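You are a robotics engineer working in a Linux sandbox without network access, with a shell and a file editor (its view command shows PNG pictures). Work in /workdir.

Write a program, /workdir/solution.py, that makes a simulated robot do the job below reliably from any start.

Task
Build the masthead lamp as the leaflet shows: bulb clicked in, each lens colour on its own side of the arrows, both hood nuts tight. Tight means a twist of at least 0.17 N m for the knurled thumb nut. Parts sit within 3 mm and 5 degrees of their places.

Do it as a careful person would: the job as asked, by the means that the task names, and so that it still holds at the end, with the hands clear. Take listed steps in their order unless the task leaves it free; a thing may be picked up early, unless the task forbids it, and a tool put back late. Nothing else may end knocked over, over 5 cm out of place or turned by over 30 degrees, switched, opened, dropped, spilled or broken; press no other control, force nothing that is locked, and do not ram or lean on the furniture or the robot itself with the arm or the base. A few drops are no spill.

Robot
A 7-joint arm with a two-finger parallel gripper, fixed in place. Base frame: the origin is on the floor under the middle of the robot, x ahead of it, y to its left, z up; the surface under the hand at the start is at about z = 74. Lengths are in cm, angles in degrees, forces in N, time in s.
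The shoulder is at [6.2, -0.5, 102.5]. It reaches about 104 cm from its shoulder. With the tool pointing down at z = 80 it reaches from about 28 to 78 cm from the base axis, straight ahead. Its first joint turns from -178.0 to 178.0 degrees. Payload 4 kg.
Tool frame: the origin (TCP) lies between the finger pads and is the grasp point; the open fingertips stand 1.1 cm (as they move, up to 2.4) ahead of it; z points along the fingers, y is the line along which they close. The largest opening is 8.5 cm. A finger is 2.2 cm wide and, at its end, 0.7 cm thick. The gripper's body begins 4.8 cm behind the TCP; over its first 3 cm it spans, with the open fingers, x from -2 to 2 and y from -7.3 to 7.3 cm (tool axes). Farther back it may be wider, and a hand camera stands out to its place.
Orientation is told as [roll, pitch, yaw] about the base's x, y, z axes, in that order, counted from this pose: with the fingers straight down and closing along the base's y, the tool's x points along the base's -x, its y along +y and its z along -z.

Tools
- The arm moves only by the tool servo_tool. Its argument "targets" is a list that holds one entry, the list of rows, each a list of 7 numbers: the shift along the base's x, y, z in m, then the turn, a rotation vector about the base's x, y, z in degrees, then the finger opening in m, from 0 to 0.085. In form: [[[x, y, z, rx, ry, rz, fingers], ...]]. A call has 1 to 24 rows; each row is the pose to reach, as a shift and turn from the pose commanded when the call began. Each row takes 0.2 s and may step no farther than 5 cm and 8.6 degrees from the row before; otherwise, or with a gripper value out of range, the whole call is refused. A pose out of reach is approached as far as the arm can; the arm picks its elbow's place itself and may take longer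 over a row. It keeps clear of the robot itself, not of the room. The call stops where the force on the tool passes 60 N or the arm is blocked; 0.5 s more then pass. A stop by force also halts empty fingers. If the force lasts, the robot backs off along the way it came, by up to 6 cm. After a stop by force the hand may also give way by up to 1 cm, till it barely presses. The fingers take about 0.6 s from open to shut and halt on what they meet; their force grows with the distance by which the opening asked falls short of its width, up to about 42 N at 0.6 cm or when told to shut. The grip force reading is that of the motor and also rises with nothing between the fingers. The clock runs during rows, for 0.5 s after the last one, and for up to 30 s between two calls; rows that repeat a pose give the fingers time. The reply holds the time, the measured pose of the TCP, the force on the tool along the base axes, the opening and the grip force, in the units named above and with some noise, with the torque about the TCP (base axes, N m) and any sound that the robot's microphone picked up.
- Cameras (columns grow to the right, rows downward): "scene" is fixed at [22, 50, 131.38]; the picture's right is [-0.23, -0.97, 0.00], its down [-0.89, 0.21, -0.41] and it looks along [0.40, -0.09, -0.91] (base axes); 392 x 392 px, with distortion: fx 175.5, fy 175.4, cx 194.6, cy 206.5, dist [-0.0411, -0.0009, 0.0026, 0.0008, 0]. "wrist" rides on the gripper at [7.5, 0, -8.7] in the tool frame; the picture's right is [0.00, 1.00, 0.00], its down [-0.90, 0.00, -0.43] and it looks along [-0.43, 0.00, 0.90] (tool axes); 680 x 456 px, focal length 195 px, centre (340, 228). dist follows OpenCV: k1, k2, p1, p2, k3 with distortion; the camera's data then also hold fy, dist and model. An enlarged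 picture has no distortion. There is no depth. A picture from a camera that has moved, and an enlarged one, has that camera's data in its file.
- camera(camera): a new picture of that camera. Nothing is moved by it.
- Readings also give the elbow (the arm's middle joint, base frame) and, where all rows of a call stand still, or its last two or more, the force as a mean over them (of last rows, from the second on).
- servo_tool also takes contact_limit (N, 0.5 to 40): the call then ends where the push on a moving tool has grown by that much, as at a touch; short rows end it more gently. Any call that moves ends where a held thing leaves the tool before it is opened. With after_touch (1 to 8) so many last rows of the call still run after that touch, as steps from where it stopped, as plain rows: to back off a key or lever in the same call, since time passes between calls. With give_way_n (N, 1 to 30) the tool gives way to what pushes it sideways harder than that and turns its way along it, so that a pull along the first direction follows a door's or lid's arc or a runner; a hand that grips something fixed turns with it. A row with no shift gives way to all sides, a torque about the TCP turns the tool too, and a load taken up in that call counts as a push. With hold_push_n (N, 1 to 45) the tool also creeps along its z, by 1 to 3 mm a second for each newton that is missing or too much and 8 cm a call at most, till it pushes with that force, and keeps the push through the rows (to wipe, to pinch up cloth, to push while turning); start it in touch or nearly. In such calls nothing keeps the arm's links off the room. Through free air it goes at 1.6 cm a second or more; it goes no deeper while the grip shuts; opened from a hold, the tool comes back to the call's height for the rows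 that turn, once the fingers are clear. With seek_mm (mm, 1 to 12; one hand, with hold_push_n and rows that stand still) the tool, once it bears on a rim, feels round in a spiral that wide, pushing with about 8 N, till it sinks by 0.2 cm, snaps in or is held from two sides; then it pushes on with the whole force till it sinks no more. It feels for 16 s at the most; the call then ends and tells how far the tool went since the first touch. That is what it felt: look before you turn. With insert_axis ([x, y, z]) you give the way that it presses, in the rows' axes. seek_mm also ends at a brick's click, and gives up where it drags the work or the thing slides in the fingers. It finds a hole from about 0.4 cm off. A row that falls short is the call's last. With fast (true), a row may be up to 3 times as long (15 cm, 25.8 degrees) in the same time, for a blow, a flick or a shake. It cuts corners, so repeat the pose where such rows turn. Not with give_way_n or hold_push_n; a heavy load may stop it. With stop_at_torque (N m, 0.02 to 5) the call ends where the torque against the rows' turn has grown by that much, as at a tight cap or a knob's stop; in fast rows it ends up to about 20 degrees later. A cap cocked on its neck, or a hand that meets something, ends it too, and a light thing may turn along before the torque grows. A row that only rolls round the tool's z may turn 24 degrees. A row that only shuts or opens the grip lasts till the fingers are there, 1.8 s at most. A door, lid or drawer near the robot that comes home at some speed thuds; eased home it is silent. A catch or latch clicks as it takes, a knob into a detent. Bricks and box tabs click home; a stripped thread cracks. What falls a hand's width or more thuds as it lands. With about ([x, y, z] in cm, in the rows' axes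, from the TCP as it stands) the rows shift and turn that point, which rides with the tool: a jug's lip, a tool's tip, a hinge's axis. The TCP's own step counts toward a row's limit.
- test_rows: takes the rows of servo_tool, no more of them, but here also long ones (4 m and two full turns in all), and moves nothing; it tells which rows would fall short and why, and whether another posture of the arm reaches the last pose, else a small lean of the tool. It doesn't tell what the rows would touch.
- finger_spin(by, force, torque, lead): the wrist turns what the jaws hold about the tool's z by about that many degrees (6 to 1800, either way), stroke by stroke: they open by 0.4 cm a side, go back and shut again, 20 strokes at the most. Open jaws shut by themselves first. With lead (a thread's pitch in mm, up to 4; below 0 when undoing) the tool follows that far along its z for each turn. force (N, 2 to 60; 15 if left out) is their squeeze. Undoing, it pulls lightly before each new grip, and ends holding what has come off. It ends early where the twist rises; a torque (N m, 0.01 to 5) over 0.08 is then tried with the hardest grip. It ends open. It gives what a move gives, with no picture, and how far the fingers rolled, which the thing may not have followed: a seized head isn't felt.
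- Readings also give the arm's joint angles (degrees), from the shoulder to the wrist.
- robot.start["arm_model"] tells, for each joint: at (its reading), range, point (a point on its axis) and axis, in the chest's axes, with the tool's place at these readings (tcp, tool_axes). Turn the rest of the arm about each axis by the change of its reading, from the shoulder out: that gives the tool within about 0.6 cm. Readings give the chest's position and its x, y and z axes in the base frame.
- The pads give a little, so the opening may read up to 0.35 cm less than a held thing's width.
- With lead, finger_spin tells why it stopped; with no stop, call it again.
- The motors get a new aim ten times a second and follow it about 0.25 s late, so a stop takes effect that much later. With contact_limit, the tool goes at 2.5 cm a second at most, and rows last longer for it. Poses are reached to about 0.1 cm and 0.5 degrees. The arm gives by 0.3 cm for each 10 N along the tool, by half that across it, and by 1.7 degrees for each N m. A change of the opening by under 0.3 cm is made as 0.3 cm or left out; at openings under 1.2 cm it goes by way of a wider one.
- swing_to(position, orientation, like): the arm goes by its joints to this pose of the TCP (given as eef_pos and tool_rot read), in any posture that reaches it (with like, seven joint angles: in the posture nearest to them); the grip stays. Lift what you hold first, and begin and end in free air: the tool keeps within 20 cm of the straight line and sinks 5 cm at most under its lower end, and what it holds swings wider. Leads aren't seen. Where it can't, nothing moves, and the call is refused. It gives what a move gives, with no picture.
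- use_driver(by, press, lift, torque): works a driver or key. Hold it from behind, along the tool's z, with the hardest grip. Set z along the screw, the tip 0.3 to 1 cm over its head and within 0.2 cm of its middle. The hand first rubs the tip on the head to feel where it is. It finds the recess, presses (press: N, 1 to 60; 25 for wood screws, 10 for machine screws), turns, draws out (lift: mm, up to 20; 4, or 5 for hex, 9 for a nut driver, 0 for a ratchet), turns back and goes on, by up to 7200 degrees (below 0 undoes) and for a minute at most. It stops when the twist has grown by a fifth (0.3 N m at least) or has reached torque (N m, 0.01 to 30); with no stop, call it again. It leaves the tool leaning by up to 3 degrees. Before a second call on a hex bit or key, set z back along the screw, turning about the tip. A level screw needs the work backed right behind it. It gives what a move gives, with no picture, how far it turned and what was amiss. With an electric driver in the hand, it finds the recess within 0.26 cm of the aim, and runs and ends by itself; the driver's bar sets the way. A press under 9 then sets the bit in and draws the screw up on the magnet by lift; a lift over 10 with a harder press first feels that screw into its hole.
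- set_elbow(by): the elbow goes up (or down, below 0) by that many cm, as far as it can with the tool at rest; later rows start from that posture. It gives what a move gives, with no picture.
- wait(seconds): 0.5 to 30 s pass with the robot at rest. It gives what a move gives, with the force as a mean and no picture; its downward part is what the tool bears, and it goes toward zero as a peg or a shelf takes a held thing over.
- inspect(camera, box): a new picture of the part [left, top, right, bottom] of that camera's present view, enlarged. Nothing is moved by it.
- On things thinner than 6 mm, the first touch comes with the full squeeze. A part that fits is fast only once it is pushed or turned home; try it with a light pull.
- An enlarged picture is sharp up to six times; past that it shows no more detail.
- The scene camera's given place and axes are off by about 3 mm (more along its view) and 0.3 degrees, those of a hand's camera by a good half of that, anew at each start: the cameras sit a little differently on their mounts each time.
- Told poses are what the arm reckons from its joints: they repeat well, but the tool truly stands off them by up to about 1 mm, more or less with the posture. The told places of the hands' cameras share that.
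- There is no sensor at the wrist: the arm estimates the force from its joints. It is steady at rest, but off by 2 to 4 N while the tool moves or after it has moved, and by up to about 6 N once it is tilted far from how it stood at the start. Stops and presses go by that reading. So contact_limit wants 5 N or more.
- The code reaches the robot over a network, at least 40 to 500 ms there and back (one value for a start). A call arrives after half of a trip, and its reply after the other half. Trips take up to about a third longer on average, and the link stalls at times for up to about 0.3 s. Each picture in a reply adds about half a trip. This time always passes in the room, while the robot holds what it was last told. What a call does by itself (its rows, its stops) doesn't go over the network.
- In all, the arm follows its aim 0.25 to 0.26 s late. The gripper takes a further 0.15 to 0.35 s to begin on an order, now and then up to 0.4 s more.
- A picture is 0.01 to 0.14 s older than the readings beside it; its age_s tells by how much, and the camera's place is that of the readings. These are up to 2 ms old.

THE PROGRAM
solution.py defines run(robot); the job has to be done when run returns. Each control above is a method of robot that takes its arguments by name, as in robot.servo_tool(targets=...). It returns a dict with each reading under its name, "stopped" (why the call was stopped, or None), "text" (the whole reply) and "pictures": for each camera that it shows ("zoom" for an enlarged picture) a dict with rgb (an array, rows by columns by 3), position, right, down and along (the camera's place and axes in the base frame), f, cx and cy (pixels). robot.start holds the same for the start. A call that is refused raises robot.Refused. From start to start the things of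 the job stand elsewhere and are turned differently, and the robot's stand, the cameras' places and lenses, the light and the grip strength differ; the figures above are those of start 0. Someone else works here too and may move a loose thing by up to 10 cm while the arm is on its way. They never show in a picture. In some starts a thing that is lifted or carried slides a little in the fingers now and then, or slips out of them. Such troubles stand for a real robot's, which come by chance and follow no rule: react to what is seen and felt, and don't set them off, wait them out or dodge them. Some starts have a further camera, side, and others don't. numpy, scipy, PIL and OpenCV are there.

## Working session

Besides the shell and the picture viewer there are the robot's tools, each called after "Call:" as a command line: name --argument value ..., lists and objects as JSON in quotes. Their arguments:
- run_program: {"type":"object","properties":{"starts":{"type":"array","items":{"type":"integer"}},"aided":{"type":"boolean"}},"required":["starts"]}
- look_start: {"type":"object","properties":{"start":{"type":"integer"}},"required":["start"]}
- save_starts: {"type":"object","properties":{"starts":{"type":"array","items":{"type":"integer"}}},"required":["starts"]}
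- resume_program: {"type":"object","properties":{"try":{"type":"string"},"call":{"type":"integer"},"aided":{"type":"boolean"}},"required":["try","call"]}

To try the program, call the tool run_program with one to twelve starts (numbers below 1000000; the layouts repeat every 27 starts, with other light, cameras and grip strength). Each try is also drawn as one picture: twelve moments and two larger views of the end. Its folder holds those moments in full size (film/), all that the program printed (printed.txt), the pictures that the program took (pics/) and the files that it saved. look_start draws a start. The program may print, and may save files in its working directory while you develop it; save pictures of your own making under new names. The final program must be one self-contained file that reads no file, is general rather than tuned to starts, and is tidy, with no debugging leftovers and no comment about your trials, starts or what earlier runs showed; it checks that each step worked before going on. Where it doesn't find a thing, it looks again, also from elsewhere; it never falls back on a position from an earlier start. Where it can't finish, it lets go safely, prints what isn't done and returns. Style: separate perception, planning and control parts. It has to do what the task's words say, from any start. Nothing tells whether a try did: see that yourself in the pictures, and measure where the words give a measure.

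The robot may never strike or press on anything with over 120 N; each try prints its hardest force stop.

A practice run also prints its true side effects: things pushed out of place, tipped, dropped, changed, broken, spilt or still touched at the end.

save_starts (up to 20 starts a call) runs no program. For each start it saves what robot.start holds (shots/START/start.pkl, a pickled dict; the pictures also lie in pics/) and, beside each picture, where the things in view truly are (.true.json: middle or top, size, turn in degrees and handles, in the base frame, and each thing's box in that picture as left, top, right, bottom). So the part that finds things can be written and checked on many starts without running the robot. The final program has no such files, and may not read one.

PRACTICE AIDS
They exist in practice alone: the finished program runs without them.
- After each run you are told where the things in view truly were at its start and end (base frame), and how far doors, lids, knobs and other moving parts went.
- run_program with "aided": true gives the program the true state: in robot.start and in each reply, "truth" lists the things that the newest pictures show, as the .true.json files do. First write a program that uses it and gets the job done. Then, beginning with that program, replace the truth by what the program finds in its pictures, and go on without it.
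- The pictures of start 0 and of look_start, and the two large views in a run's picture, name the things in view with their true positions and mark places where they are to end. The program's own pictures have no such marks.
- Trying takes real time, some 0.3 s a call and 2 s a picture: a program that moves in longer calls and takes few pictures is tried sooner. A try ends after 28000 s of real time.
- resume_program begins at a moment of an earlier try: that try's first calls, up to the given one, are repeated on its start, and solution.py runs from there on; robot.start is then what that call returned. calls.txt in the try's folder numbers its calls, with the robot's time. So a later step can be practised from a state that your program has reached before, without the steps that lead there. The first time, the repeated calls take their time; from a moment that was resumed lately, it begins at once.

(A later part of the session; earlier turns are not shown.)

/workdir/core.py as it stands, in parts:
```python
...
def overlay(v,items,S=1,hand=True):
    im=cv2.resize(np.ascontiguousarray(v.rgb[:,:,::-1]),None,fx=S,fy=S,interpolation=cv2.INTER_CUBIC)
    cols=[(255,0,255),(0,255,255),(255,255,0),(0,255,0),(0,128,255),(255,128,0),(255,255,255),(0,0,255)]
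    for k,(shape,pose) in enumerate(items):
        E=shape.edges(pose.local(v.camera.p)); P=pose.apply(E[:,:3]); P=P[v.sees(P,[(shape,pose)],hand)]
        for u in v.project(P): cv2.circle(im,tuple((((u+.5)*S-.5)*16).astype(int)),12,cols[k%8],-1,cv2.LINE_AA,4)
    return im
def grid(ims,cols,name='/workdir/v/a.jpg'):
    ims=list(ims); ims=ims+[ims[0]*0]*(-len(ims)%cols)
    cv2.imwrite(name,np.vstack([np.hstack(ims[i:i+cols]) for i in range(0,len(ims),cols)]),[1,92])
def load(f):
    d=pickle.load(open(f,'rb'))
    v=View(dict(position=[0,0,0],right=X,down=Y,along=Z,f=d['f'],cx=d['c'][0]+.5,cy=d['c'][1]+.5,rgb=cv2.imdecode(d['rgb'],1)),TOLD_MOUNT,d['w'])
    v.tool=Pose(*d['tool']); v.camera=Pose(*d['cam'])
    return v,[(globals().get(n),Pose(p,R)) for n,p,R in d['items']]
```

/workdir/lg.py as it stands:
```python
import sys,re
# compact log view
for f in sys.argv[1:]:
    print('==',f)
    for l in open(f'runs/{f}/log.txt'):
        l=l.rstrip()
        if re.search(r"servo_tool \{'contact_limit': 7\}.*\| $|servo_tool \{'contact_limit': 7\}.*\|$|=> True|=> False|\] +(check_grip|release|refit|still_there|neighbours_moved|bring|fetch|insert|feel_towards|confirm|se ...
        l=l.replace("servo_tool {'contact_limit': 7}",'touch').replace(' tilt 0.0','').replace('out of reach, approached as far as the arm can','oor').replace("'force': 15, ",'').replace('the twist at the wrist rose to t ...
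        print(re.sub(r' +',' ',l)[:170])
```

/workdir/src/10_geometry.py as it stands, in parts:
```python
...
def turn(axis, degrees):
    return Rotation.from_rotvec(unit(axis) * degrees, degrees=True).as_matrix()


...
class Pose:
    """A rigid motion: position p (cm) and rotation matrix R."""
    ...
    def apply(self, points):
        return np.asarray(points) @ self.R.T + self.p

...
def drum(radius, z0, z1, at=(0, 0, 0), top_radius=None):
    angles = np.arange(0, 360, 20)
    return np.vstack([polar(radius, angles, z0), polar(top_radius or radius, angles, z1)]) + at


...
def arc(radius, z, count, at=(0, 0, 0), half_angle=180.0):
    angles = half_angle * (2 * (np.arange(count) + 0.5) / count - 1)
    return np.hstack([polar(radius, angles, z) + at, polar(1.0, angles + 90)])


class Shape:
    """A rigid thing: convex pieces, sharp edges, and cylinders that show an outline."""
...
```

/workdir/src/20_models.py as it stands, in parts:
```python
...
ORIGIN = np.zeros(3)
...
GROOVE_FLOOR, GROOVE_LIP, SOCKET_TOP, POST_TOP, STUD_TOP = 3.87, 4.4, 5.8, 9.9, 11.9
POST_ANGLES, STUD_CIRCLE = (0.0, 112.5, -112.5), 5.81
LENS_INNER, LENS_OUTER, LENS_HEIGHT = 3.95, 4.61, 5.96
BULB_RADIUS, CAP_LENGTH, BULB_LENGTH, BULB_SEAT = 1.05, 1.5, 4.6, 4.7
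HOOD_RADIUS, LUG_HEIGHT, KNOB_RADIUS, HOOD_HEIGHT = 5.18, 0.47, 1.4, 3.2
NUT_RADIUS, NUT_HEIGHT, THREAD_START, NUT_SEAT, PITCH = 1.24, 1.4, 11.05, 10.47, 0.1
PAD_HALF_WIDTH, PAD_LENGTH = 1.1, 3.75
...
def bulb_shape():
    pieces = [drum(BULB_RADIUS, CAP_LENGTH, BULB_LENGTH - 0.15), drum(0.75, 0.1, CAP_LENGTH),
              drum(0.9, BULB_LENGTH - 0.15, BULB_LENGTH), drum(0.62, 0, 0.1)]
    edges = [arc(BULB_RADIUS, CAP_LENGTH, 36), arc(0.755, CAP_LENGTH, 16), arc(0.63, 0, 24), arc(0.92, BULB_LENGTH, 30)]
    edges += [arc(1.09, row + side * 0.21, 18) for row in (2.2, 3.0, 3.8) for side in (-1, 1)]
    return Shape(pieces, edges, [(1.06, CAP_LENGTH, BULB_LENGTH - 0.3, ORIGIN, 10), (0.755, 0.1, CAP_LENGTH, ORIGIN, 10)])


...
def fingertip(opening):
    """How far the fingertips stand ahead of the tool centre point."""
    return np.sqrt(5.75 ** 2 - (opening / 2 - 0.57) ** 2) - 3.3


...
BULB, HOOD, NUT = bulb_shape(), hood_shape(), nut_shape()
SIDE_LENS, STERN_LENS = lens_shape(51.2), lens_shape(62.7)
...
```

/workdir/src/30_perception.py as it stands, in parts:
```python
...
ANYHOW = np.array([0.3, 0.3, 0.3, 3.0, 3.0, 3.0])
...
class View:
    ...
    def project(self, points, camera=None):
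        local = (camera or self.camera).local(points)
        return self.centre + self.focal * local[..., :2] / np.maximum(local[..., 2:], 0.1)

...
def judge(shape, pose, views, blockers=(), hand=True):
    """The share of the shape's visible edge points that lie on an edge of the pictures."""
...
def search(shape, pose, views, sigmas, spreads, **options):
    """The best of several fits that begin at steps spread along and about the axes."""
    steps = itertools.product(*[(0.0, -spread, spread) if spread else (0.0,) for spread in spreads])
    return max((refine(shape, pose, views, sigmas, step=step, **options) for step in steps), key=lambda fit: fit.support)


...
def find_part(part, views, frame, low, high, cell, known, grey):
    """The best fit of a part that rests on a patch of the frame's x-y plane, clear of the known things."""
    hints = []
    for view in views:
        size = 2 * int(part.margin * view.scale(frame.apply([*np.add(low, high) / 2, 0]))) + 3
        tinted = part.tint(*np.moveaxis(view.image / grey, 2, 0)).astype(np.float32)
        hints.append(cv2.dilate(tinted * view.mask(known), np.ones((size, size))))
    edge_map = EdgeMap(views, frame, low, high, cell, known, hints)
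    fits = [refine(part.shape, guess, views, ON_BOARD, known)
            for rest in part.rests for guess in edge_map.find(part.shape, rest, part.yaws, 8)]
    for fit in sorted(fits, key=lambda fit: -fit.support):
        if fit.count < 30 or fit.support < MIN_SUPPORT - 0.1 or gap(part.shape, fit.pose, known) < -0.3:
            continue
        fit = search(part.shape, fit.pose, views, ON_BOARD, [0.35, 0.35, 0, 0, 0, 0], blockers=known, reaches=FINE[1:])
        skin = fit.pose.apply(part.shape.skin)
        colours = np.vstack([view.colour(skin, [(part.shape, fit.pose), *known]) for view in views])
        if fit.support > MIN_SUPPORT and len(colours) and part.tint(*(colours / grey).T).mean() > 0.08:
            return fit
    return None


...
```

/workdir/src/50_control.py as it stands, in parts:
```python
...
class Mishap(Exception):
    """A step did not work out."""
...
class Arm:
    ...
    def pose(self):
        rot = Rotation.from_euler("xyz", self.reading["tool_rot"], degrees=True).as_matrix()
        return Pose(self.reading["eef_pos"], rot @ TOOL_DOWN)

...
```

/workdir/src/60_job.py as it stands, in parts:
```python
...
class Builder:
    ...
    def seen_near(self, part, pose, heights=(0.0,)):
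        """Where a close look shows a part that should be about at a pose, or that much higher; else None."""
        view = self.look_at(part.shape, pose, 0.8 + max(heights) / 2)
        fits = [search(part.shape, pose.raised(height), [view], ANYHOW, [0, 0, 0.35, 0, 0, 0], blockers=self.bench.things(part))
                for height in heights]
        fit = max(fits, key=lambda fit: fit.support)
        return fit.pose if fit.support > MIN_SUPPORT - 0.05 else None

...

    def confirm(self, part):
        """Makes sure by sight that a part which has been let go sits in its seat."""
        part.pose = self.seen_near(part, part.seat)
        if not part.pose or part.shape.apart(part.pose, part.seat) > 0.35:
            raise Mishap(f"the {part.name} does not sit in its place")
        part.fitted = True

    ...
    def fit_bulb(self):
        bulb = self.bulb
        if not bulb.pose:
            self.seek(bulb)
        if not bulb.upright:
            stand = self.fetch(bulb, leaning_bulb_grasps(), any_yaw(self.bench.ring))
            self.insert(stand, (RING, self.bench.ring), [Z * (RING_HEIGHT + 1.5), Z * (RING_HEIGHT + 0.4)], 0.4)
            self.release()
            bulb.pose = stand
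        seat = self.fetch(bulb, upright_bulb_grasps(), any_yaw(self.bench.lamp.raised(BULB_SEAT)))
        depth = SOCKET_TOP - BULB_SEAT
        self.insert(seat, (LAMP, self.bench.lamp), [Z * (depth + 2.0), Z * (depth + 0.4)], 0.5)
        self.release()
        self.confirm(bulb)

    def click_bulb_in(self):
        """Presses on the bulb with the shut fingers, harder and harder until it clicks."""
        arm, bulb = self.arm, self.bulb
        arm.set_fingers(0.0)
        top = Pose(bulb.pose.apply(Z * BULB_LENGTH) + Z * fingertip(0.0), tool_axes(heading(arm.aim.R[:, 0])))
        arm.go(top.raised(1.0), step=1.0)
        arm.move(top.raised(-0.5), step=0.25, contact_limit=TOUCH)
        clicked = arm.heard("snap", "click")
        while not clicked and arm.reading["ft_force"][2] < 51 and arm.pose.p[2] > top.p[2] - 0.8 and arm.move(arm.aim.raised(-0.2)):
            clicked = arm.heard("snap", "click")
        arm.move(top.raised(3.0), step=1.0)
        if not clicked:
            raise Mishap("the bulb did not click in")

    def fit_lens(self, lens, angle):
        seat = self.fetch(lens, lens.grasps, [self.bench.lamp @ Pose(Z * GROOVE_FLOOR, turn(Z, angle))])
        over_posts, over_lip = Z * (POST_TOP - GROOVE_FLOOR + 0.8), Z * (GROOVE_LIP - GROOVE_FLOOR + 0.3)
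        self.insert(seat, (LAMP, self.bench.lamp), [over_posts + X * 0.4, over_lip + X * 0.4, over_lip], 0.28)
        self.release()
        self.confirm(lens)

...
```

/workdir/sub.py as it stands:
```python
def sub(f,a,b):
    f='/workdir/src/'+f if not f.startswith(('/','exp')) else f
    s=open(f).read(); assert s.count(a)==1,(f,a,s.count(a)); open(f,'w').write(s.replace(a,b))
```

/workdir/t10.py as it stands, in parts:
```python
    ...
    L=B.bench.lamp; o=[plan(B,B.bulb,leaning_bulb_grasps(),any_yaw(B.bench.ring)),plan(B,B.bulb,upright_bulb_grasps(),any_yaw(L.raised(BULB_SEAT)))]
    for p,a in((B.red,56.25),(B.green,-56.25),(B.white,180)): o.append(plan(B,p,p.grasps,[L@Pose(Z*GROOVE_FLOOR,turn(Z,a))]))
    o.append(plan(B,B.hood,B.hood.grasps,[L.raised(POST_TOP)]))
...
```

View /workdir/runs/021_start0/film.png

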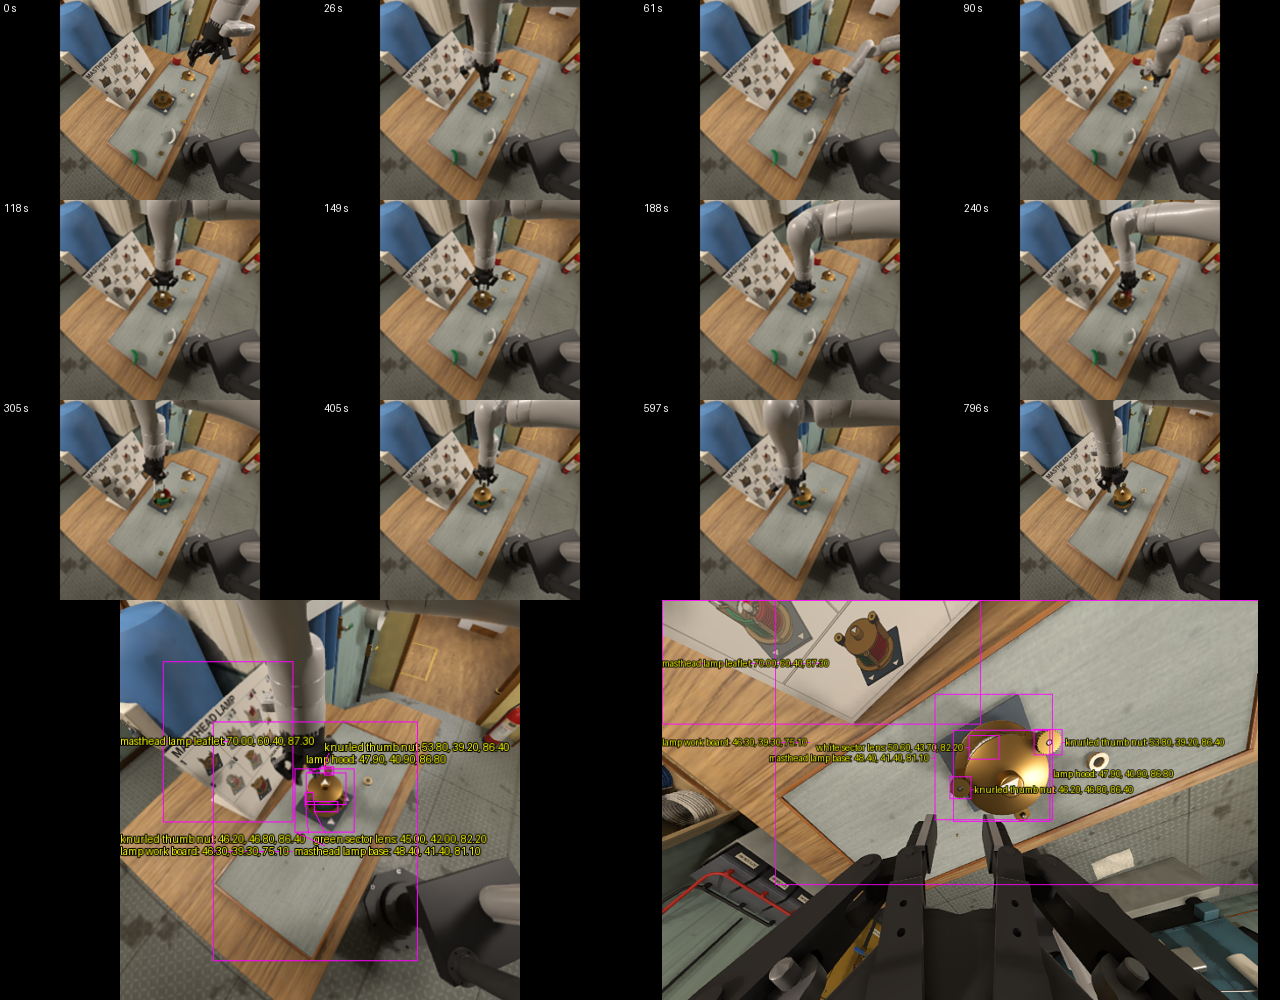

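```bash
cd /workdir && ls runs/021_start0/*seen_near.jpg | head -7; cat > t11.py <<'EOF'
from core import *
R='runs/021_start0/'
f1=sorted(glob.glob(R+'*seen_near.pkl'))
fs=[f1[0],f1[2]]+[f for f in sorted(glob.glob(R+'*.pkl')) if 'state' not in f and load(f)[1] and load(f)[1][0][0] is SIDE_LENS][:2]
ims=[]
for f in fs:
    v,it=load(f); print(f); im=overlay(v,it,3)
    c=(v.project(it[0][1].apply(it[0][0].middle))*3).astype(int); x=int(np.clip(c[0]-450,0,im.shape[1]-900)); y=int(np.clip(c[1]-330,0,im.shape[0]-660))
    ims.append(im[y:y+660,x:x+900] if it[0][0] is BULB else cv2.resize(im,(900,660)))
grid(ims,2)
EOF
python3 t11.py; python3 lg.py 021_start7 | grep -v "refine\|take\|choose" | cut -c1-130 | sed -n 12,200p
```

```text
runs/021_start0/o015_seen_near.jpg
runs/021_start0/o016_seen_near.jpg
runs/021_start0/o021_seen_near.jpg
runs/021_start0/o022_seen_near.jpg
runs/021_start0/o027_seen_near.jpg
runs/021_start0/o028_seen_near.jpg
runs/021_start0/o033_seen_near.jpg
runs/021_start0/o015_seen_near.pkl
runs/021_start0/o021_seen_near.pkl
runs/021_start0/o034_find.pkl
runs/021_start0/o036_has_moved.pkl
[24 49s] find white lens ('0.81/212', 'P([ 1.15 -18.68 0. ] -5.1)')
[24 49s] find bulb ('0.69/393', 'P([ -1.29 -12.78 1.08] 29.8 tilt 90.0)')
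[24 49s] find nut ('0.74/330', 'P([ 17.64 -13.81 0. ] -0.4)')
[24 49s] find nut ('0.73/232', 'P([ 10.07 -27.14 0. ] 8.9)')
[24 49s] fit_bulb
[24 49s] detour -> ['G(tilt 90 cost 3.0 op 5.8)', 'P([ -6.14 -13. 1.05] -60.2 tilt 90.0)'] 1.1s
[26 65s] find bulb ('0.89/176', 'P([ -1.25 -12.87 1.08] 30.1 tilt 90.0)')
[32 78s] set_down P([ -6.14 -13. 1.05] -60.2 tilt 90.0)
[35 85s] search BULB 0.92/134 d(tool) [-0.06 -0.03 0.09] [-0.04 -0.01 -0.69]
[38 91s] > touch at [ -5.06 -15.04 2.85] F [-1.2, -0.3, -0.1] w 4.59 | stopped in row 11: touch
[38 94s] => -0.03
[42 104s] find bulb ('0.87/158', 'P([ -6.07 -12.9 1.08] -60.7 tilt 90.0)')
[51 126s] search BULB 0.88/109 d(tool) [ 0.01 0. -0.02] [-0.03 -0.27 0.52]
[55 132s] => -0.11
[56 132s] > touch at [10.22 17.03 4.39] F [-0.5, -0.3, 0.0] w 2.07 | stopped in row 6: touch
[56 135s] => -0.02
[61 147s] find bulb ('0.74/130', 'P([ 9.13 15.96 0. ] 51.2)')
[69 161s] search BULB 0.82/85 d(tool) [ 0.11 -0. 0.02] [ 0.06 0.65 -0.01]
[73 169s] => -0.08
[74 169s] > touch at [ 0. -0.09 9.36] F [-2.4, 1.1, 1.3] w 2.07 | stopped in row 6: touch
[74 171s] => 0.13
[77 175s] search BULB 0.76/130 d(tool) [ 0.04 0.02 -0.33] [-1.12 0.62 -0. ]
[77 175s] => P([0.03 0.09 5.03] -165.0 tilt 1.3)
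[77 175s] MISHAP the bulb does not sit in its place
[77 175s] recover
[78 176s] fit_bulb
[80 178s] search BULB 0.76/136 d(tool) [ 0.08 -0.04 -0.18] [ 1.4 -0.66 0. ]
[80 178s] => P([-0.08 0.08 5.21] -165.0 tilt 0.3)
[88 190s] search BULB 0.83/88 d(tool) [-0.06 0.06 0.32] [-0.62 -0.3 0.07]
[92 198s] => -0.01
[93 198s] > touch at [0. 0.08 9.74] F [-2.1, 1.0, 1.2] w 2.07 | stopped in row 6: touch
[93 200s] => 0.21
[96 204s] search BULB 0.76/130 d(tool) [ 0.05 0.03 -0.34] [-0.97 0.59 -0. ]
[96 204s] => P([0.02 0.1 5.04] -165.0 tilt 1.1)
[96 204s] MISHAP the bulb does not sit in its place
[96 204s] recover
[97 206s] fit_bulb
[99 207s] search BULB 0.78/131 d(tool) [ 0.1 -0.02 -0.24] [ 0.71 -0.58 -0.01]
[99 207s] => P([-0.06 0.14 5.28] -165.0 tilt 0.3)
[107 219s] search BULB 0.81/89 d(tool) [-0.08 -0. 0.37] [ 0.53 -0.34 -0.03]
[111 227s] => -0.07
[112 227s] > touch at [-0.1 0.09 9.82] F [-3.3, -0.9, -1.8] w 2.07 | stopped in row 6: touch
[112 229s] => 0.21
[115 233s] search BULB 0.76/130 d(tool) [ 0.11 0.02 -0.27] [-1.3 0.65 -0.01]
[115 233s] => P([-0. 0.15 4.97] -165.0 tilt 1.5)
[115 233s] click_bulb_in
[118 237s] > touch at [-0.05 0. 11.86] F [-4.1, 0.5, 1.4] w 0.0 | stopped in row 7: touch
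[127 247s] > servo_tool {} at [-0.13 -0.03 11.7 ] F [-9.5, -5.0, 31.5] w 0.0 | heard: snap
[128 250s] fit_lens red lens 56.25
[131 256s] find red lens ('0.87/88', 'P([-5.99 32.04 0. ] 92.3)')
[139 268s] search SIDE_LENS 0.83/61 d(tool) [-0.04 0.03 0.12] [-0.24 -0.48 0.25]
[143 278s] => -0.06
[144 279s] => -0.03
[145 279s] > touch at [2.29 3.46 9.91] F [-2.3, -0.6, -0.7] w 0.81 | stopped in row 4: touch
[145 281s] => 0.02
[148 285s] search SIDE_LENS 0.83/79 d(tool) [ 0.11 -0.01 -0.23] [-0.89 0.36 0.4 ]
[148 285s] => P([-0.1 0.12 4.05] 55.8 tilt 1.0)
[148 285s] fit_lens green lens -56.25
[150 288s] find green lens ('0.85/103', 'P([14.89 -5.36 0. ] -144.0)')
[158 304s] search SIDE_LENS 0.86/61 d(tool) [ 0.02 -0.09 0.03] [0.34 0.07 0.22]
[162 314s] => -0.07
[163 315s] => -0.07
[164 315s] > touch at [ 2.28 -3.46 9.93] F [-2.3, 1.4, -0.7] w 0.81 | stopped in row 4: touch
[164 316s] => 0.08
[167 320s] search SIDE_LENS 0.88/78 d(tool) [ 0.04 0.03 -0.19] [ 0.22 -0.43 -0.22]
[167 320s] => P([-0.04 -0.01 4.05] -56.0 tilt 0.5)
[167 320s] fit_lens white lens 180
[169 323s] find white lens ('0.84/79', 'P([ 1.17 -18.72 0. ] -5.4)')
[178 339s] search STERN_LENS 0.86/59 d(tool) [ 0.01 -0.06 0.04] [-0.13 0.26 -0.42]
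[182 349s] => -0.04
[183 350s] => 0.00
[184 350s] > touch at [-4.2 0.02 9.91] F [-3.2, 1.4, -0.2] w 0.81 | stopped in row 4: touch
[184 352s] => 0.09
[187 356s] search STERN_LENS 0.86/88 d(tool) [ 0.04 -0.05 -0.17] [0.36 0.51 0.12]
[187 356s] => P([-0.06 0.06 4.02] 179.9 tilt 0.6)
[187 356s] fit_hood
[189 360s] > set_elbow {'by': 15} at [10.55 32.74 9.63] F [-3.5, 1.1, -0.5] w 4.41 | oor: row 1
[190 362s] find hood ('0.82/164', 'P([10.62 32.75 0. ] 174.4)')
[198 382s] search HOOD 0.77/136 d(tool) [0.01 0.05 0.53] [-0.13 -0.02 0.15]
[202 387s] => -0.02
[203 387s] > touch at [-0.03 0.02 14.27] F [-3.1, 1.5, -4.0] w 2.73 | stopped in row 9: touch
[203 390s] => 0.04
[206 393s] search HOOD 0.79/139 d(tool) [ 0.03 0.05 -0.03] [ 0.01 -0.07 -0.2 ]
[206 393s] => P([-0.06 0.01 9.93] 0.2 tilt 0.1)
[206 393s] start_nut nut 112.50
[208 396s] find nut ('0.83/114', 'P([ 17.64 -13.8 0. ] -0.0)')
[216 410s] search NUT 0.72/77 d(tool) [-0.08 -0.02 0.1 ] [-0.38 -0.39 0.03]
[220 415s] => -0.09
[221 417s] => -0.12
[222 417s] > finger_spin {'by': 360, 'torque': 0.3, 'lead': 1.0} at [-2.2 5.27 13.53] F [-2.6, 1.5, 0.2] w 3.51 | fingers rolled: 
[223 449s] search NUT 0.82/114 d(tool) [ 0.08 -0.01 0.01] [ 0.33 -0.11 -0.01]
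[223 449s] => P([-2.28 5.43 11.04] -60.0 tilt 0.3)
[223 449s] tighten nut
[225 451s] > finger_spin {'by': 720, 'torque': 0.3, 'lead': 1.0} at [-2.21 5.32 13.59] F [-3.9, 0.6, -1.2] w 3.51 | fingers rolled
[226 510s] search NUT 0.82/114 d(tool) [-0.02 -0.02 0.08] [-0.35 0.1 -0. ]
[226 510s] => P([-2.28 5.4 10.86] -60.0)
[228 512s] > finger_spin {'by': 720, 'torque': 0.3, 'lead': 1.0} at [-2.27 5.35 13.54] F [-1.8, 0.7, 0.5] w 3.51 | fingers rolled:
[229 570s] search NUT 0.82/114 d(tool) [0. 0.01 0.11] [-0.06 0.06 -0.02]
[229 570s] => P([-2.27 5.41 10.65] -60.0 tilt 0.1)
[231 572s] > finger_spin {'by': 720, 'torque': 0.3, 'lead': 1.0} at [-2.27 5.33 13.39] F [-3.2, -0.7, -0.6] w 3.51 | fingers rolle
[232 600s] search NUT 0.78/114 d(tool) [0.01 0.03 0.07] [0.27 0. 0.01]
[232 600s] => P([-2.25 5.43 10.56] -60.0 tilt 0.2)
[234 601s] > finger_spin {'by': 720, 'torque': 0.3, 'lead': 1.0} at [-2.25 5.36 13.53] F [-3.0, 1.1, 0.0] w 3.51 | fingers rolled:
[235 613s] search NUT 0.79/114 d(tool) [ 0.01 0. -0.04] [-0.05 0.07 -0. ]
[235 613s] => P([-2.25 5.44 10.59] -60.0 tilt 0.2)
[235 613s] start_nut nut -112.50
[239 624s] find nut ('0.82/114', 'P([ 10.14 -27.22 0. ] -0.0)')
[246 636s] search NUT 0.76/77 d(tool) [ 0.03 -0.01 -0.04] [ 0.09 -0.54 -0.01]
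[250 642s] => -0.06
[251 642s] > touch at [-2.23 -5.36 13.67] F [-1.9, 1.2, -0.6] w 2.31 | stopped in row 6: touch
[251 644s] => 0.06
[252 644s] > finger_spin {'by': 360, 'torque': 0.3, 'lead': 1.0} at [-2.24 -5.36 13.58] F [-1.6, 1.0, -0.1] w 3.51 | fingers rolle
[253 666s] search NUT 0.84/115 d(tool) [ 0.04 -0.01 0.03] [ 0.37 -0.58 -0.01]
[253 666s] => P([-2.22 -5.33 11.02] 30.0 tilt 0.7)
[253 666s] tighten nut
[255 668s] > finger_spin {'by': 720, 'torque': 0.3, 'lead': 1.0} at [-2.27 -5.37 13.64] F [-2.9, 1.2, -0.2] w 3.51 | fingers rolle
[256 726s] search NUT 0.82/115 d(tool) [-0. -0. 0.12] [-0.09 0.12 -0.01]
[256 726s] => P([-2.22 -5.33 10.81] 30.0 tilt 0.5)
[258 728s] > finger_spin {'by': 720, 'torque': 0.3, 'lead': 1.0} at [-2.25 -5.38 13.49] F [-4.0, 1.3, 0.0] w 3.51 | fingers rolled
[259 786s] search NUT 0.84/115 d(tool) [0.06 0. 0.05] [ 0.14 0.29 -0.01]
[259 786s] => P([-2.19 -5.28 10.65] 30.0 tilt 0.5)
[261 788s] > finger_spin {'by': 720, 'torque': 0.3, 'lead': 1.0} at [-2.27 -5.32 13.47] F [-1.9, -0.4, -1.4] w 3.51 | fingers roll
[262 828s] search NUT 0.82/114 d(tool) [-0.01 -0.07 0.09] [-0.49 -0.4 -0. ]
[262 828s] => P([-2.25 -5.31 10.51] 30.0 tilt 0.2)
[264 830s] > finger_spin {'by': 720, 'torque': 0.3, 'lead': 1.0} at [-2.26 -5.29 13.58] F [-2.3, 0.1, 1.2] w 3.51 | fingers rolled
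[265 842s] search NUT 0.81/115 d(tool) [-0. 0.01 -0.01] [ 0.03 -0.23 -0.01]
[265 842s] => P([-2.25 -5.31 10.53] 30.0 tilt 0.5)
[265 842s] withdraw
```

View /workdir/v/a.jpg

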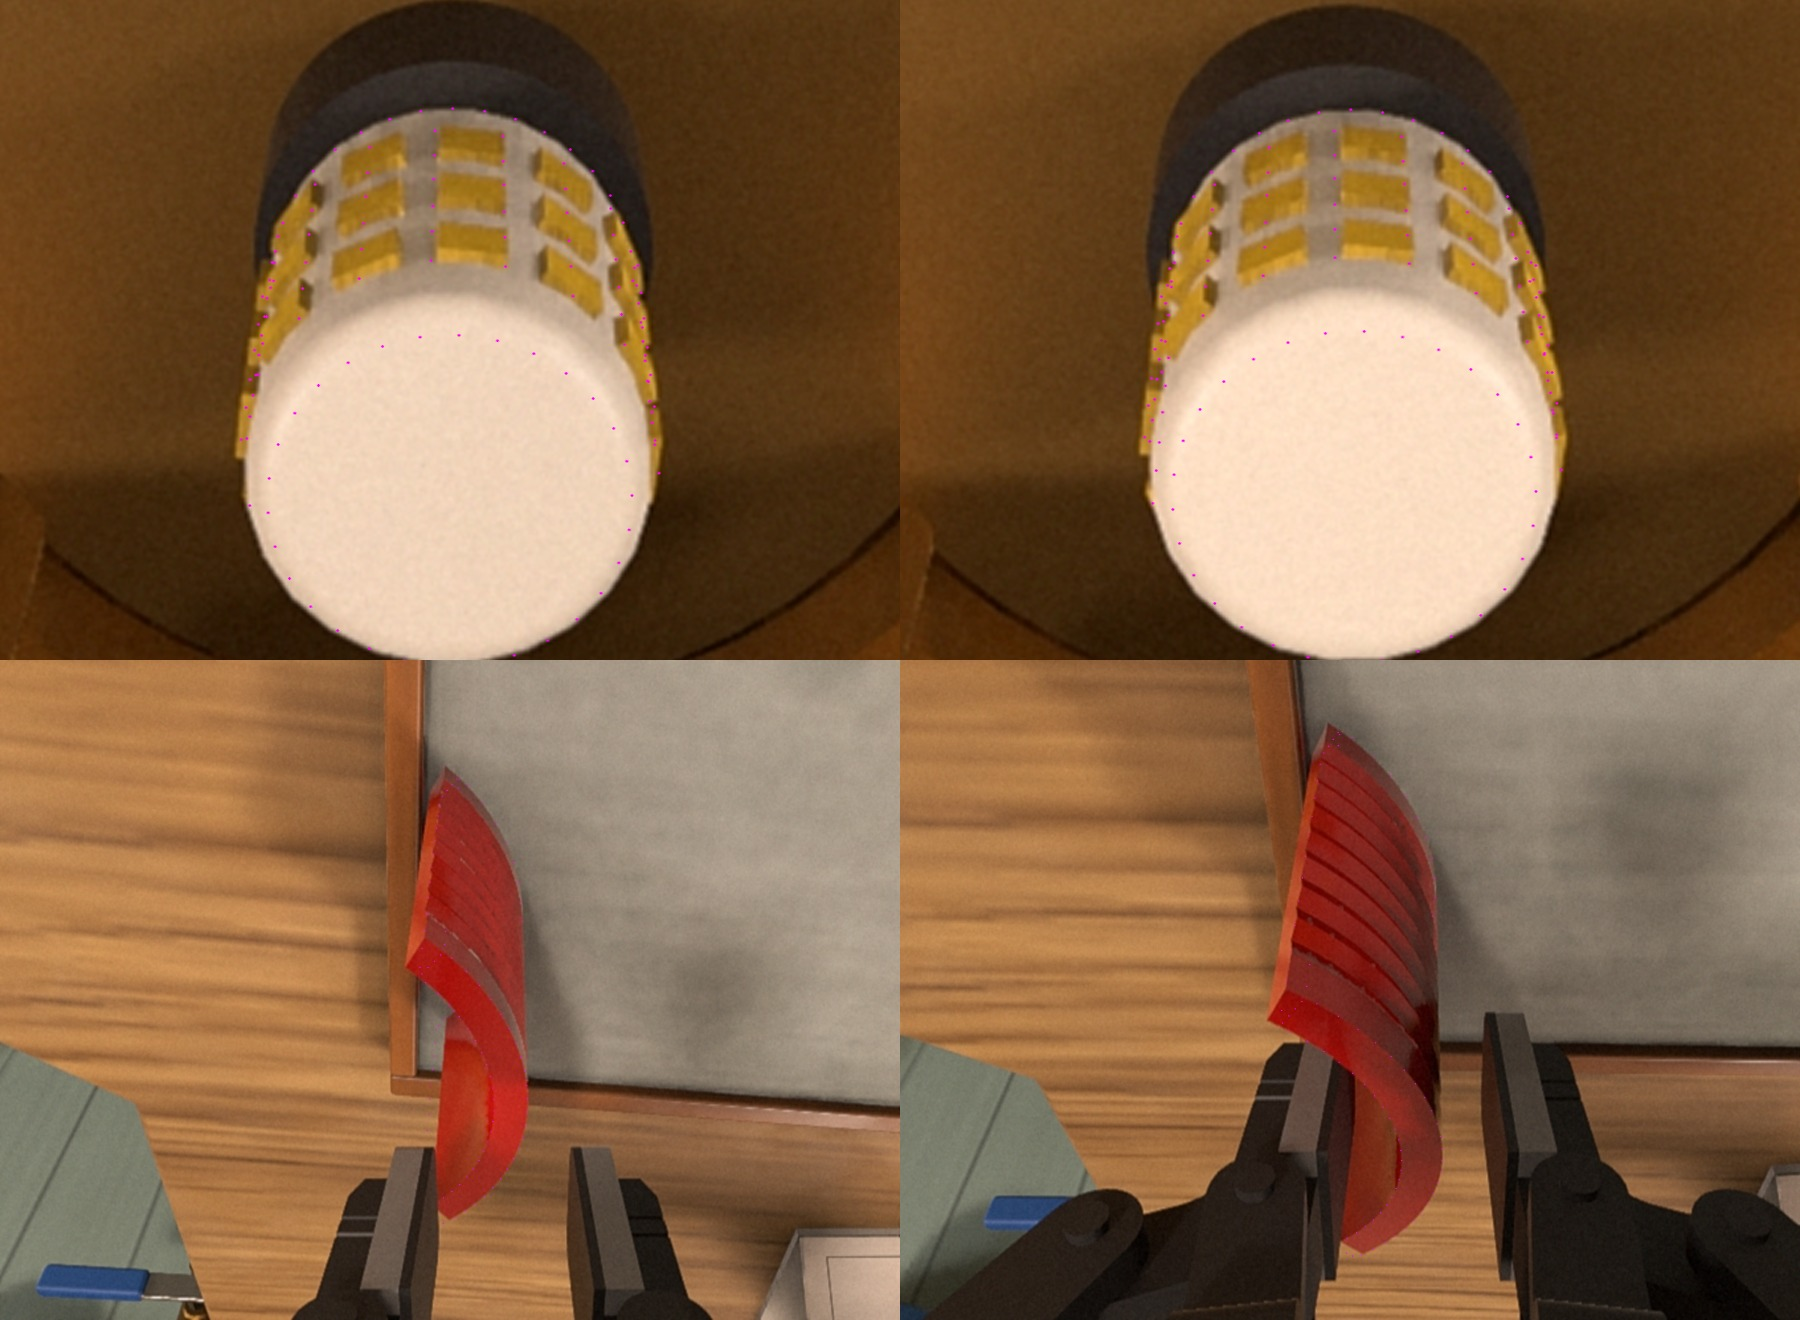

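```bash
cd /workdir && cat > t12.py <<'EOF'
from core import *
V=[]
for r in ('021_start0','021_start7','012_start16','019_start0','019_start7'):
    seen=set()
    for f in sorted(glob.glob(f'runs/{r}/o*.pkl')):
        tag=f.split('_',2)[2][:-4]
        if tag not in('find','has_moved','seen_near'): continue
        d=pickle.load(open(f,'rb'))
        if not d['items'] or d['items'][0][0]!='BULB' or d['f']<300: continue
        v,it=load(f); p=it[0][1]; up=p.R[2,2]>.9
        L=float(re.search(r'calib \[.*?\] [\d.]+ \[\s*(\S+)\s+(\S+)\s+([\d.]+)',open(f'runs/{r}/log.txt').read()).group(3)) if (re:=__import__('re')) else 0
        kind='lying' if not up else 'ring' if p.p[2]-L<1 else 'socket'
        if (kind,tag) in seen: continue
        seen.add((kind,tag))
        z=L+dict(lying=1.08,ring=0,socket=4.88)[kind]
        if judge(BULB,p,[v]).support<.5: continue
        V.append((r[4:]+kind+tag[0],v,Pose([*p.p[:2],z],p.R if not up else np.eye(3)),kind))
V.sort(key=lambda a:a[3])
print([a[0] for a in V])
def model(tr,tz,lr=1.09,h=.21,rows=(2.2,3,3.8),cr=1.06,sr=1.05,sz=1.5):
    edges = [arc(sr, sz, 36), arc(0.755, CAP_LENGTH, 16), arc(0.63, 0, 24), arc(tr, tz, 30)]
    edges += [arc(lr, row + side * h, 18) for row in rows for side in (-1, 1)]
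    pieces = [drum(1.05, CAP_LENGTH, 4.35), drum(0.75, 0.1, CAP_LENGTH),drum(tr-0.05, 4.35, tz), drum(0.62, 0, 0.1)]
    return Shape(pieces, edges, [(cr, CAP_LENGTH, BULB_LENGTH - 0.3, ORIGIN, 10), (0.755, 0.1, CAP_LENGTH, ORIGIN, 10)])
def test(name,S):
    o=[];s=[]
    for n,v,p,k in V:
        f=search(S,p,[v],ANYHOW,[0,0,.35,0,0,0]); o.append(f.pose.apply(S.middle)[2]-p.apply(S.middle)[2]); s.append(f.support)
    o=np.array(o); print(name,o,f'rms {np.sqrt((o**2).mean()):.3f} sup {np.mean(s):.3f}')
test('old',BULB)
for tr,tz in((.92,4.6),(.97,4.55),(1.0,4.5),(1.02,4.45),(1.0,4.55)): test((tr,tz),model(tr,tz))
for cr in(1.05,1.08,1.1): test(('cr',cr),model(1.0,4.5,cr=cr))
for lr in(1.06,1.11): test(('lr',lr),model(1.0,4.5,lr=lr))
for dz in(-.05,.05): test(('rows',dz),model(1.0,4.5,rows=np.array([2.2,3,3.8])+dz))
for h in(.25,.28): test(('h',h),model(1.0,4.5,h=h))
EOF
python3 t12.py
```

```text
['start0lyingf', 'start0lyingh', 'start7lyingf', 'start7lyingh', 'start16lyingf', 'start0lyingf', 'start7lyingf', 'start0ringf', 'start0ringh', 'start7ringf', 'start7ringh', 'start16ringf', 'start0sockets', 'start0socketh', 'start7sockets', 'start7socketh']
old [-0.05 -0.01 -0.04 -0.06 -0.09 -0.04 -0.03  0.09  0.12  0.08  0.19  0.09  0.64 -0.01  0.21 -0.02] rms 0.186 sup 0.846
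(0.92, 4.6) [-0.05 -0.01 -0.05 -0.06 -0.09 -0.04 -0.03  0.09  0.12  0.08  0.19  0.09  0.64 -0.01  0.22 -0.01] rms 0.186 sup 0.846
(0.97, 4.55) [ 0.07  0.07  0.05 -0.02  0.03 -0.07  0.07  0.09  0.12  0.04  0.03  0.16  0.6  -0.06  0.19 -0.1 ] rms 0.175 sup 0.849
(1.0, 4.5) [ 0.2   0.17 -0.03 -0.02  0.17 -0.06 -0.02 -0.02  0.13  0.01  0.14  0.11  0.38 -0.    0.14 -0.03] rms 0.139 sup 0.849
(1.02, 4.45) [ 0.34  0.27 -0.05 -0.04  0.32  0.01 -0.03 -0.07  0.18 -0.03  0.16  0.05  0.56  0.05  0.13  0.04] rms 0.209 sup 0.849
(1.0, 4.55) [ 0.07  0.06  0.01 -0.04 -0.04 -0.15  0.04 -0.05  0.04 -0.05 -0.01  0.31  0.42 -0.13  0.09  0.05] rms 0.146 sup 0.856
('cr', 1.05) [ 0.2   0.16  0.   -0.01  0.17 -0.06  0.01  0.02  0.13  0.04  0.13  0.13  0.38 -0.    0.15 -0.01] rms 0.140 sup 0.852
('cr', 1.08) [ 0.22  0.17 -0.04 -0.03  0.19 -0.06 -0.03  0.01  0.16  0.06  0.16  0.11  0.4  -0.    0.07 -0.03] rms 0.148 sup 0.852
('cr', 1.1) [ 0.22  0.17 -0.   -0.01  0.21 -0.03 -0.02  0.08  0.13  0.09  0.1   0.17  0.32 -0.    0.14 -0.02] rms 0.140 sup 0.849
('lr', 1.06) [ 0.19  0.15 -0.05 -0.01  0.14 -0.01 -0.01  0.06  0.23  0.12  0.14  0.11  0.33  0.11  0.3   0.18] rms 0.164 sup 0.850
('lr', 1.11) [ 0.21  0.16 -0.04 -0.03  0.14 -0.06 -0.02 -0.05  0.06 -0.07  0.07  0.04  0.35 -0.05  0.14 -0.06] rms 0.129 sup 0.843
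('rows', -0.05) [ 0.27  0.19  0.28  0.08 -0.   -0.11  0.32 -0.    0.1   0.01  0.02  0.11  0.51 -0.06  0.12 -0.1 ] rms 0.197 sup 0.842
('rows', 0.05) [ 0.14  0.14 -0.35 -0.16  0.13  0.01 -0.35  0.03  0.19  0.05  0.17  0.11  0.36  0.05  0.19  0.08] rms 0.191 sup 0.842
('h', 0.25) [ 0.31  0.19  0.19  0.04  0.07 -0.04  0.09  0.    0.09  0.    0.07  0.09  0.14  0.01  0.16  0.  ] rms 0.125 sup 0.824
('h', 0.28) [ 0.31  0.17  0.19  0.05  0.07 -0.06  0.27  0.03  0.09  0.04  0.09  0.09  0.12  0.02  0.19  0.05] rms 0.142 sup 0.805
```

```bash
cd /workdir && python3 - <<'EOF'
from sub import sub
sub('20_models.py','''drum(BULB_RADIUS, CAP_LENGTH, BULB_LENGTH - 0.15), drum(0.75, 0.1, CAP_LENGTH),
              drum(0.9, BULB_LENGTH - 0.15, BULB_LENGTH), drum(0.62, 0, 0.1)]''','''drum(BULB_RADIUS, CAP_LENGTH, BULB_LENGTH - 0.25), drum(0.75, 0.1, CAP_LENGTH),
              drum(0.95, BULB_LENGTH - 0.25, BULB_LENGTH - 0.05), drum(0.62, 0, 0.1)]''')
sub('20_models.py','arc(0.92, BULB_LENGTH, 30)]','arc(1.0, BULB_LENGTH - 0.05, 30)]')
sub('20_models.py','LENS_INNER, LENS_OUTER, LENS_HEIGHT = 3.95, 4.61, 5.96','LENS_INNER, LENS_OUTER, LENS_HEIGHT, LENS_SEAT = 3.95, 4.61, 5.96, 3.96')
sub('20_models.py','11.05, 10.47, 0.1','11.05, 10.53, 0.1')
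sub('20_models.py','1.05, 1.5, 4.6, 4.7','1.05, 1.5, 4.6, 4.85')
sub('30_perception.py','''[0.35, 0.35, 0, 0, 0, 0], blockers=known''','''[0.35, 0.35, 0, 0, 0, 4], blockers=known''')
sub('60_job.py','''    def confirm(self, part):''','''    def confirm(self, part, tolerance=0.45):''')
sub('60_job.py','''part.seat) > 0.35:
            raise Mishap(f"the {part.name} does not sit in its place")
        part.fitted = True''','''part.seat) > tolerance:
            raise Mishap(f"the {part.name} does not sit in its place")
        part.pose, part.fitted = part.seat, True''')
sub('60_job.py','self.confirm(bulb)','self.confirm(bulb, 0.9)')
sub('60_job.py','[Z * (depth + 2.0), Z * (depth + 0.4)], 0.5)','[Z * (depth + 2.0), Z * (depth + 0.4)], 0.45)')
sub('60_job.py','''Pose(Z * GROOVE_FLOOR, turn(Z, angle))])
        over_posts, over_lip = Z * (POST_TOP - GROOVE_FLOOR + 0.8), Z * (GROOVE_LIP - GROOVE_FLOOR + 0.3)''','''Pose(Z * LENS_SEAT, turn(Z, angle))])
        over_posts, over_lip = Z * (POST_TOP - LENS_SEAT + 0.8), Z * (GROOVE_LIP - LENS_SEAT + 0.4)''')
sub('60_job.py','over_lip], 0.28)','over_lip], 0.25)')
sub('60_job.py','''bulb.pose.apply(Z * BULB_LENGTH) + Z * fingertip(0.0)''','''bulb.pose.p + Z * (BULB_LENGTH + fingertip(0.0))''')
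EOF
sed -i 's/Z\*GROOVE_FLOOR/Z*LENS_SEAT/' t10.py; python3 build.py exp/debug.py
```

```text
(no output)
```

Call:
run_program --starts '[16,6,19,26,3,22]'

```text
start 16: the program ran to its end; ended at 795 s after 249 calls; force stops 0; side effects: none; picture: runs/022_start16/film.png
truly, at the start (base frame, cm): red sector lens middle [31.9, -16.1, 78.2], turned 127.0 degrees; green sector lens middle [37.0, 32.8, 78.2], turned -151.0 degrees; white sector lens middle [45.6, 17.8, 78.2], turned 104.0 degrees; lamp hood middle [36.1, -31.8, 76.8], turned 119.0 degrees; masthead bulb middle [37.2, 7.0, 76.2], turned 39.0 degrees; knurled thumb nut middle [45.3, 37.3, 75.9], turned 12.0 degrees; knurled thumb nut middle [36.3, 0.6, 75.9], turned -158.0 degrees; masthead lamp base middle [48.5, 0.0, 81.1], turned -90.0 degrees; lamp work board middle [45.5, 0.0, 75.1], turned -90.0 degrees; masthead lamp leaflet middle [74.8, -8.1, 87.3], turned -94.0 degrees
truly, at the end (base frame, cm): green sector lens middle [46.6, 3.0, 82.2], turned 124.0 degrees; lamp hood middle [47.7, 0.0, 86.8], turned -89.0 degrees; knurled thumb nut middle [50.7, 5.4, 86.4], turned -31.0 degrees; knurled thumb nut middle [50.7, -5.4, 86.4], turned 84.0 degrees; masthead lamp base middle [48.5, 0.0, 81.1], turned -90.0 degrees; lamp work board middle [45.5, 0.0, 75.1], turned -90.0 degrees; masthead lamp leaflet middle [74.8, -8.1, 87.3], turned -94.0 degrees
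152 Trouble: the fingers met something on their way to the hood.
161 Trouble: the part slipped out of the fingers.
The lamp is built.

start 6: the program ran to its end; ended at 836 s after 293 calls; force stops 0; side effects: none; picture: runs/022_start6/film.png
truly, at the start (base frame, cm): red sector lens middle [52.5, -35.1, 78.2], turned 110.0 degrees; green sector lens middle [51.5, 22.6, 78.2], turned 40.0 degrees; white sector lens middle [32.0, 15.8, 78.2], turned 152.0 degrees; lamp hood middle [37.4, -34.0, 76.8], turned 177.0 degrees; masthead bulb middle [37.8, -41.1, 76.3], turned 78.0 degrees; knurled thumb nut middle [29.5, -0.7, 75.9], turned 73.0 degrees; knurled thumb nut middle [37.4, 23.5, 75.9], turned 54.0 degrees; masthead lamp base middle [48.5, -5.0, 81.1], turned -90.0 degrees; lamp work board middle [45.5, -5.0, 75.1], turned -90.0 degrees; masthead lamp leaflet middle [77.3, -1.2, 87.3], turned -97.0 degrees
truly, at the end (base frame, cm): green sector lens middle [46.6, -2.1, 82.2], turned 124.0 degrees; lamp hood middle [47.7, -4.9, 86.8], turned -90.0 degrees; knurled thumb nut middle [50.7, 0.4, 86.4], turned -120.0 degrees; knurled thumb nut middle [50.7, -10.4, 86.4], turned -61.0 degrees; masthead lamp base middle [48.5, -5.0, 81.1], turned -90.0 degrees; lamp work board middle [45.5, -5.0, 75.1], turned -90.0 degrees; masthead lamp leaflet middle [77.3, -1.2, 87.3], turned -97.0 degrees
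88 Trouble: the bulb did not go into its place.
The lamp is built.

start 19: the program ran to its end; ended at 761 s after 240 calls; force stops 0; side effects: none; picture: runs/022_start19/film.png
truly, at the start (base frame, cm): red sector lens middle [47.0, 40.0, 78.2], turned 84.0 degrees; green sector lens middle [6.5, 66.2, 78.2], turned 60.0 degrees; white sector lens middle [23.8, 61.3, 78.2], turned -159.0 degrees; lamp hood middle [47.8, 22.2, 76.8], turned 16.0 degrees; masthead bulb middle [16.8, 52.3, 76.2], turned -126.0 degrees; knurled thumb nut middle [17.9, 73.9, 75.9], turned -60.0 degrees; knurled thumb nut middle [14.0, 71.1, 75.9], turned -57.0 degrees; masthead lamp base middle [37.8, 52.0, 81.1], turned -45.0 degrees; lamp work board middle [35.7, 49.9, 75.1], turned -45.0 degrees
truly, at the end (base frame, cm): green sector lens middle [34.4, 52.6, 82.2], turned 169.0 degrees; lamp hood middle [37.3, 51.4, 86.8], turned -45.0 degrees; knurled thumb nut middle [35.6, 57.3, 86.4], turned -56.0 degrees; knurled thumb nut middle [43.2, 49.8, 86.4], turned -44.0 degrees; masthead lamp base middle [37.8, 52.0, 81.1], turned -45.0 degrees; lamp work board middle [35.7, 49.9, 75.1], turned -45.0 degrees; masthead lamp leaflet middle [62.6, 63.7, 87.3], turned -43.0 degrees
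The lamp is built.

start 26: the program ran to its end; ended at 763 s after 243 calls; force stops 0; side effects: none; picture: runs/022_start26/film.png
truly, at the start (base frame, cm): red sector lens middle [41.4, 32.7, 78.2], turned 142.0 degrees; green sector lens middle [7.0, 43.4, 78.2], turned -119.0 degrees; white sector lens middle [13.0, 69.8, 78.2], turned 40.0 degrees; lamp hood middle [43.9, 20.0, 76.8], turned 35.0 degrees; masthead bulb middle [27.7, 33.2, 76.2], turned 164.0 degrees; knurled thumb nut middle [0.3, 68.3, 75.9], turned -120.0 degrees; knurled thumb nut middle [6.3, 66.9, 75.9], turned 176.0 degrees
truly, at the end (base frame, cm): white sector lens middle [33.0, 47.2, 82.2], turned 45.0 degrees; lamp hood middle [30.1, 44.3, 86.8], turned -45.0 degrees; knurled thumb nut middle [28.5, 50.3, 86.4], turned -123.0 degrees; knurled thumb nut middle [36.1, 42.7, 86.4], turned 27.0 degrees; masthead lamp base middle [30.7, 44.9, 81.1], turned -45.0 degrees; lamp work board middle [28.6, 42.8, 75.1], turned -45.0 degrees; masthead lamp leaflet middle [49.7, 67.5, 87.3], turned -58.0 degrees
157 Trouble: the nut is not between the fingers.
The lamp is built.

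start 3: the program ran to its end; ended at 284 s after 159 calls; force stops 0; side effects: none; picture: runs/022_start3/film.png
truly, at the start (base frame, cm): red sector lens middle [65.5, 30.0, 78.2], turned 155.0 degrees; green sector lens middle [10.8, 68.4, 78.2], turned 84.0 degrees; white sector lens middle [17.8, 73.8, 78.2], turned -142.0 degrees; lamp hood middle [52.2, 23.5, 76.8], turned 130.0 degrees; masthead bulb middle [41.0, 32.1, 76.2], turned 131.0 degrees; knurled thumb nut middle [22.2, 65.5, 75.9], turned 173.0 degrees; knurled thumb nut middle [8.0, 60.0, 75.9], turned 115.0 degrees
truly, at the end (base frame, cm): red sector lens middle [65.5, 30.1, 78.2], turned 155.0 degrees; green sector lens middle [10.8, 68.5, 78.2], turned 84.0 degrees; white sector lens middle [17.9, 73.8, 78.2], turned -142.0 degrees; lamp hood middle [52.2, 23.6, 76.8], turned 130.0 degrees; masthead bulb middle [41.4, 48.5, 82.3], turned -12.0 degrees; knurled thumb nut middle [22.2, 65.5, 75.9], turned 173.0 degrees; knurled thumb nut middle [8.0, 60.1, 75.9], turned 115.0 degrees; masthead lamp base middle [41.4, 48.5, 81.1], turned -45.0 degrees; lamp work board middle [39.2, 46.4, 75.1], turned -45.0 degrees; masthead lamp leaflet middle [63.3, 66.7, 87.3], turned -46.0 degrees
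74 Trouble: the bulb did not click in.
91 Trouble: the bulb did not click in.
108 Trouble: the bulb did not click in.
122 Trouble: the bulb did not click in.
139 Trouble: the bulb did not click in.
156 Trouble: the bulb did not click in.
Not done: click the bulb home; fit the red lens; fit the green lens; fit the white lens; fit the hood; start the left nut; tighten the left nut; start the right nut; tighten the right nut.

start 22: the program ran to its end; ended at 864 s after 301 calls; force stops 0; side effects: none; picture: runs/022_start22/film.png
truly, at the start (base frame, cm): red sector lens middle [76.1, 26.5, 78.2], turned 155.0 degrees; green sector lens middle [17.8, 53.7, 78.2], turned -128.0 degrees; white sector lens middle [35.9, 53.0, 78.2], turned 177.0 degrees; lamp hood middle [67.8, 16.9, 76.8], turned -54.0 degrees; masthead bulb middle [47.3, 31.6, 76.2], turned 102.0 degrees; knurled thumb nut middle [27.8, 44.1, 75.9], turned -139.0 degrees; knurled thumb nut middle [38.0, 38.9, 75.9], turned 79.0 degrees; masthead lamp base middle [52.0, 44.9, 81.1], turned -45.0 degrees; lamp work board middle [49.8, 42.8, 75.1], turned -45.0 degrees; masthead lamp leaflet middle [70.6, 61.6, 87.3], turned -46.0 degrees
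truly, at the end (base frame, cm): red sector lens middle [52.7, 41.5, 82.2], turned -79.0 degrees; green sector lens middle [48.6, 45.7, 82.2], turned 169.0 degrees; lamp hood middle [51.3, 44.3, 86.8], turned -45.0 degrees; knurled thumb nut middle [49.7, 50.3, 86.4], turned -89.0 degrees; knurled thumb nut middle [57.3, 42.7, 86.4], turned -44.0 degrees; masthead lamp base middle [52.0, 44.9, 81.1], turned -45.0 degrees; lamp work board middle [49.8, 42.8, 75.1], turned -45.0 degrees; masthead lamp leaflet middle [70.6, 61.6, 87.3], turned -46.0 degrees
71 Trouble: the bulb did not go into its place.
231 Trouble: the nut is not between the fingers.
The lamp is built.
```

```bash
cd /workdir; ls runs | tail -6
```

```text
022_start16
022_start19
022_start22
022_start26
022_start3
022_start6
```

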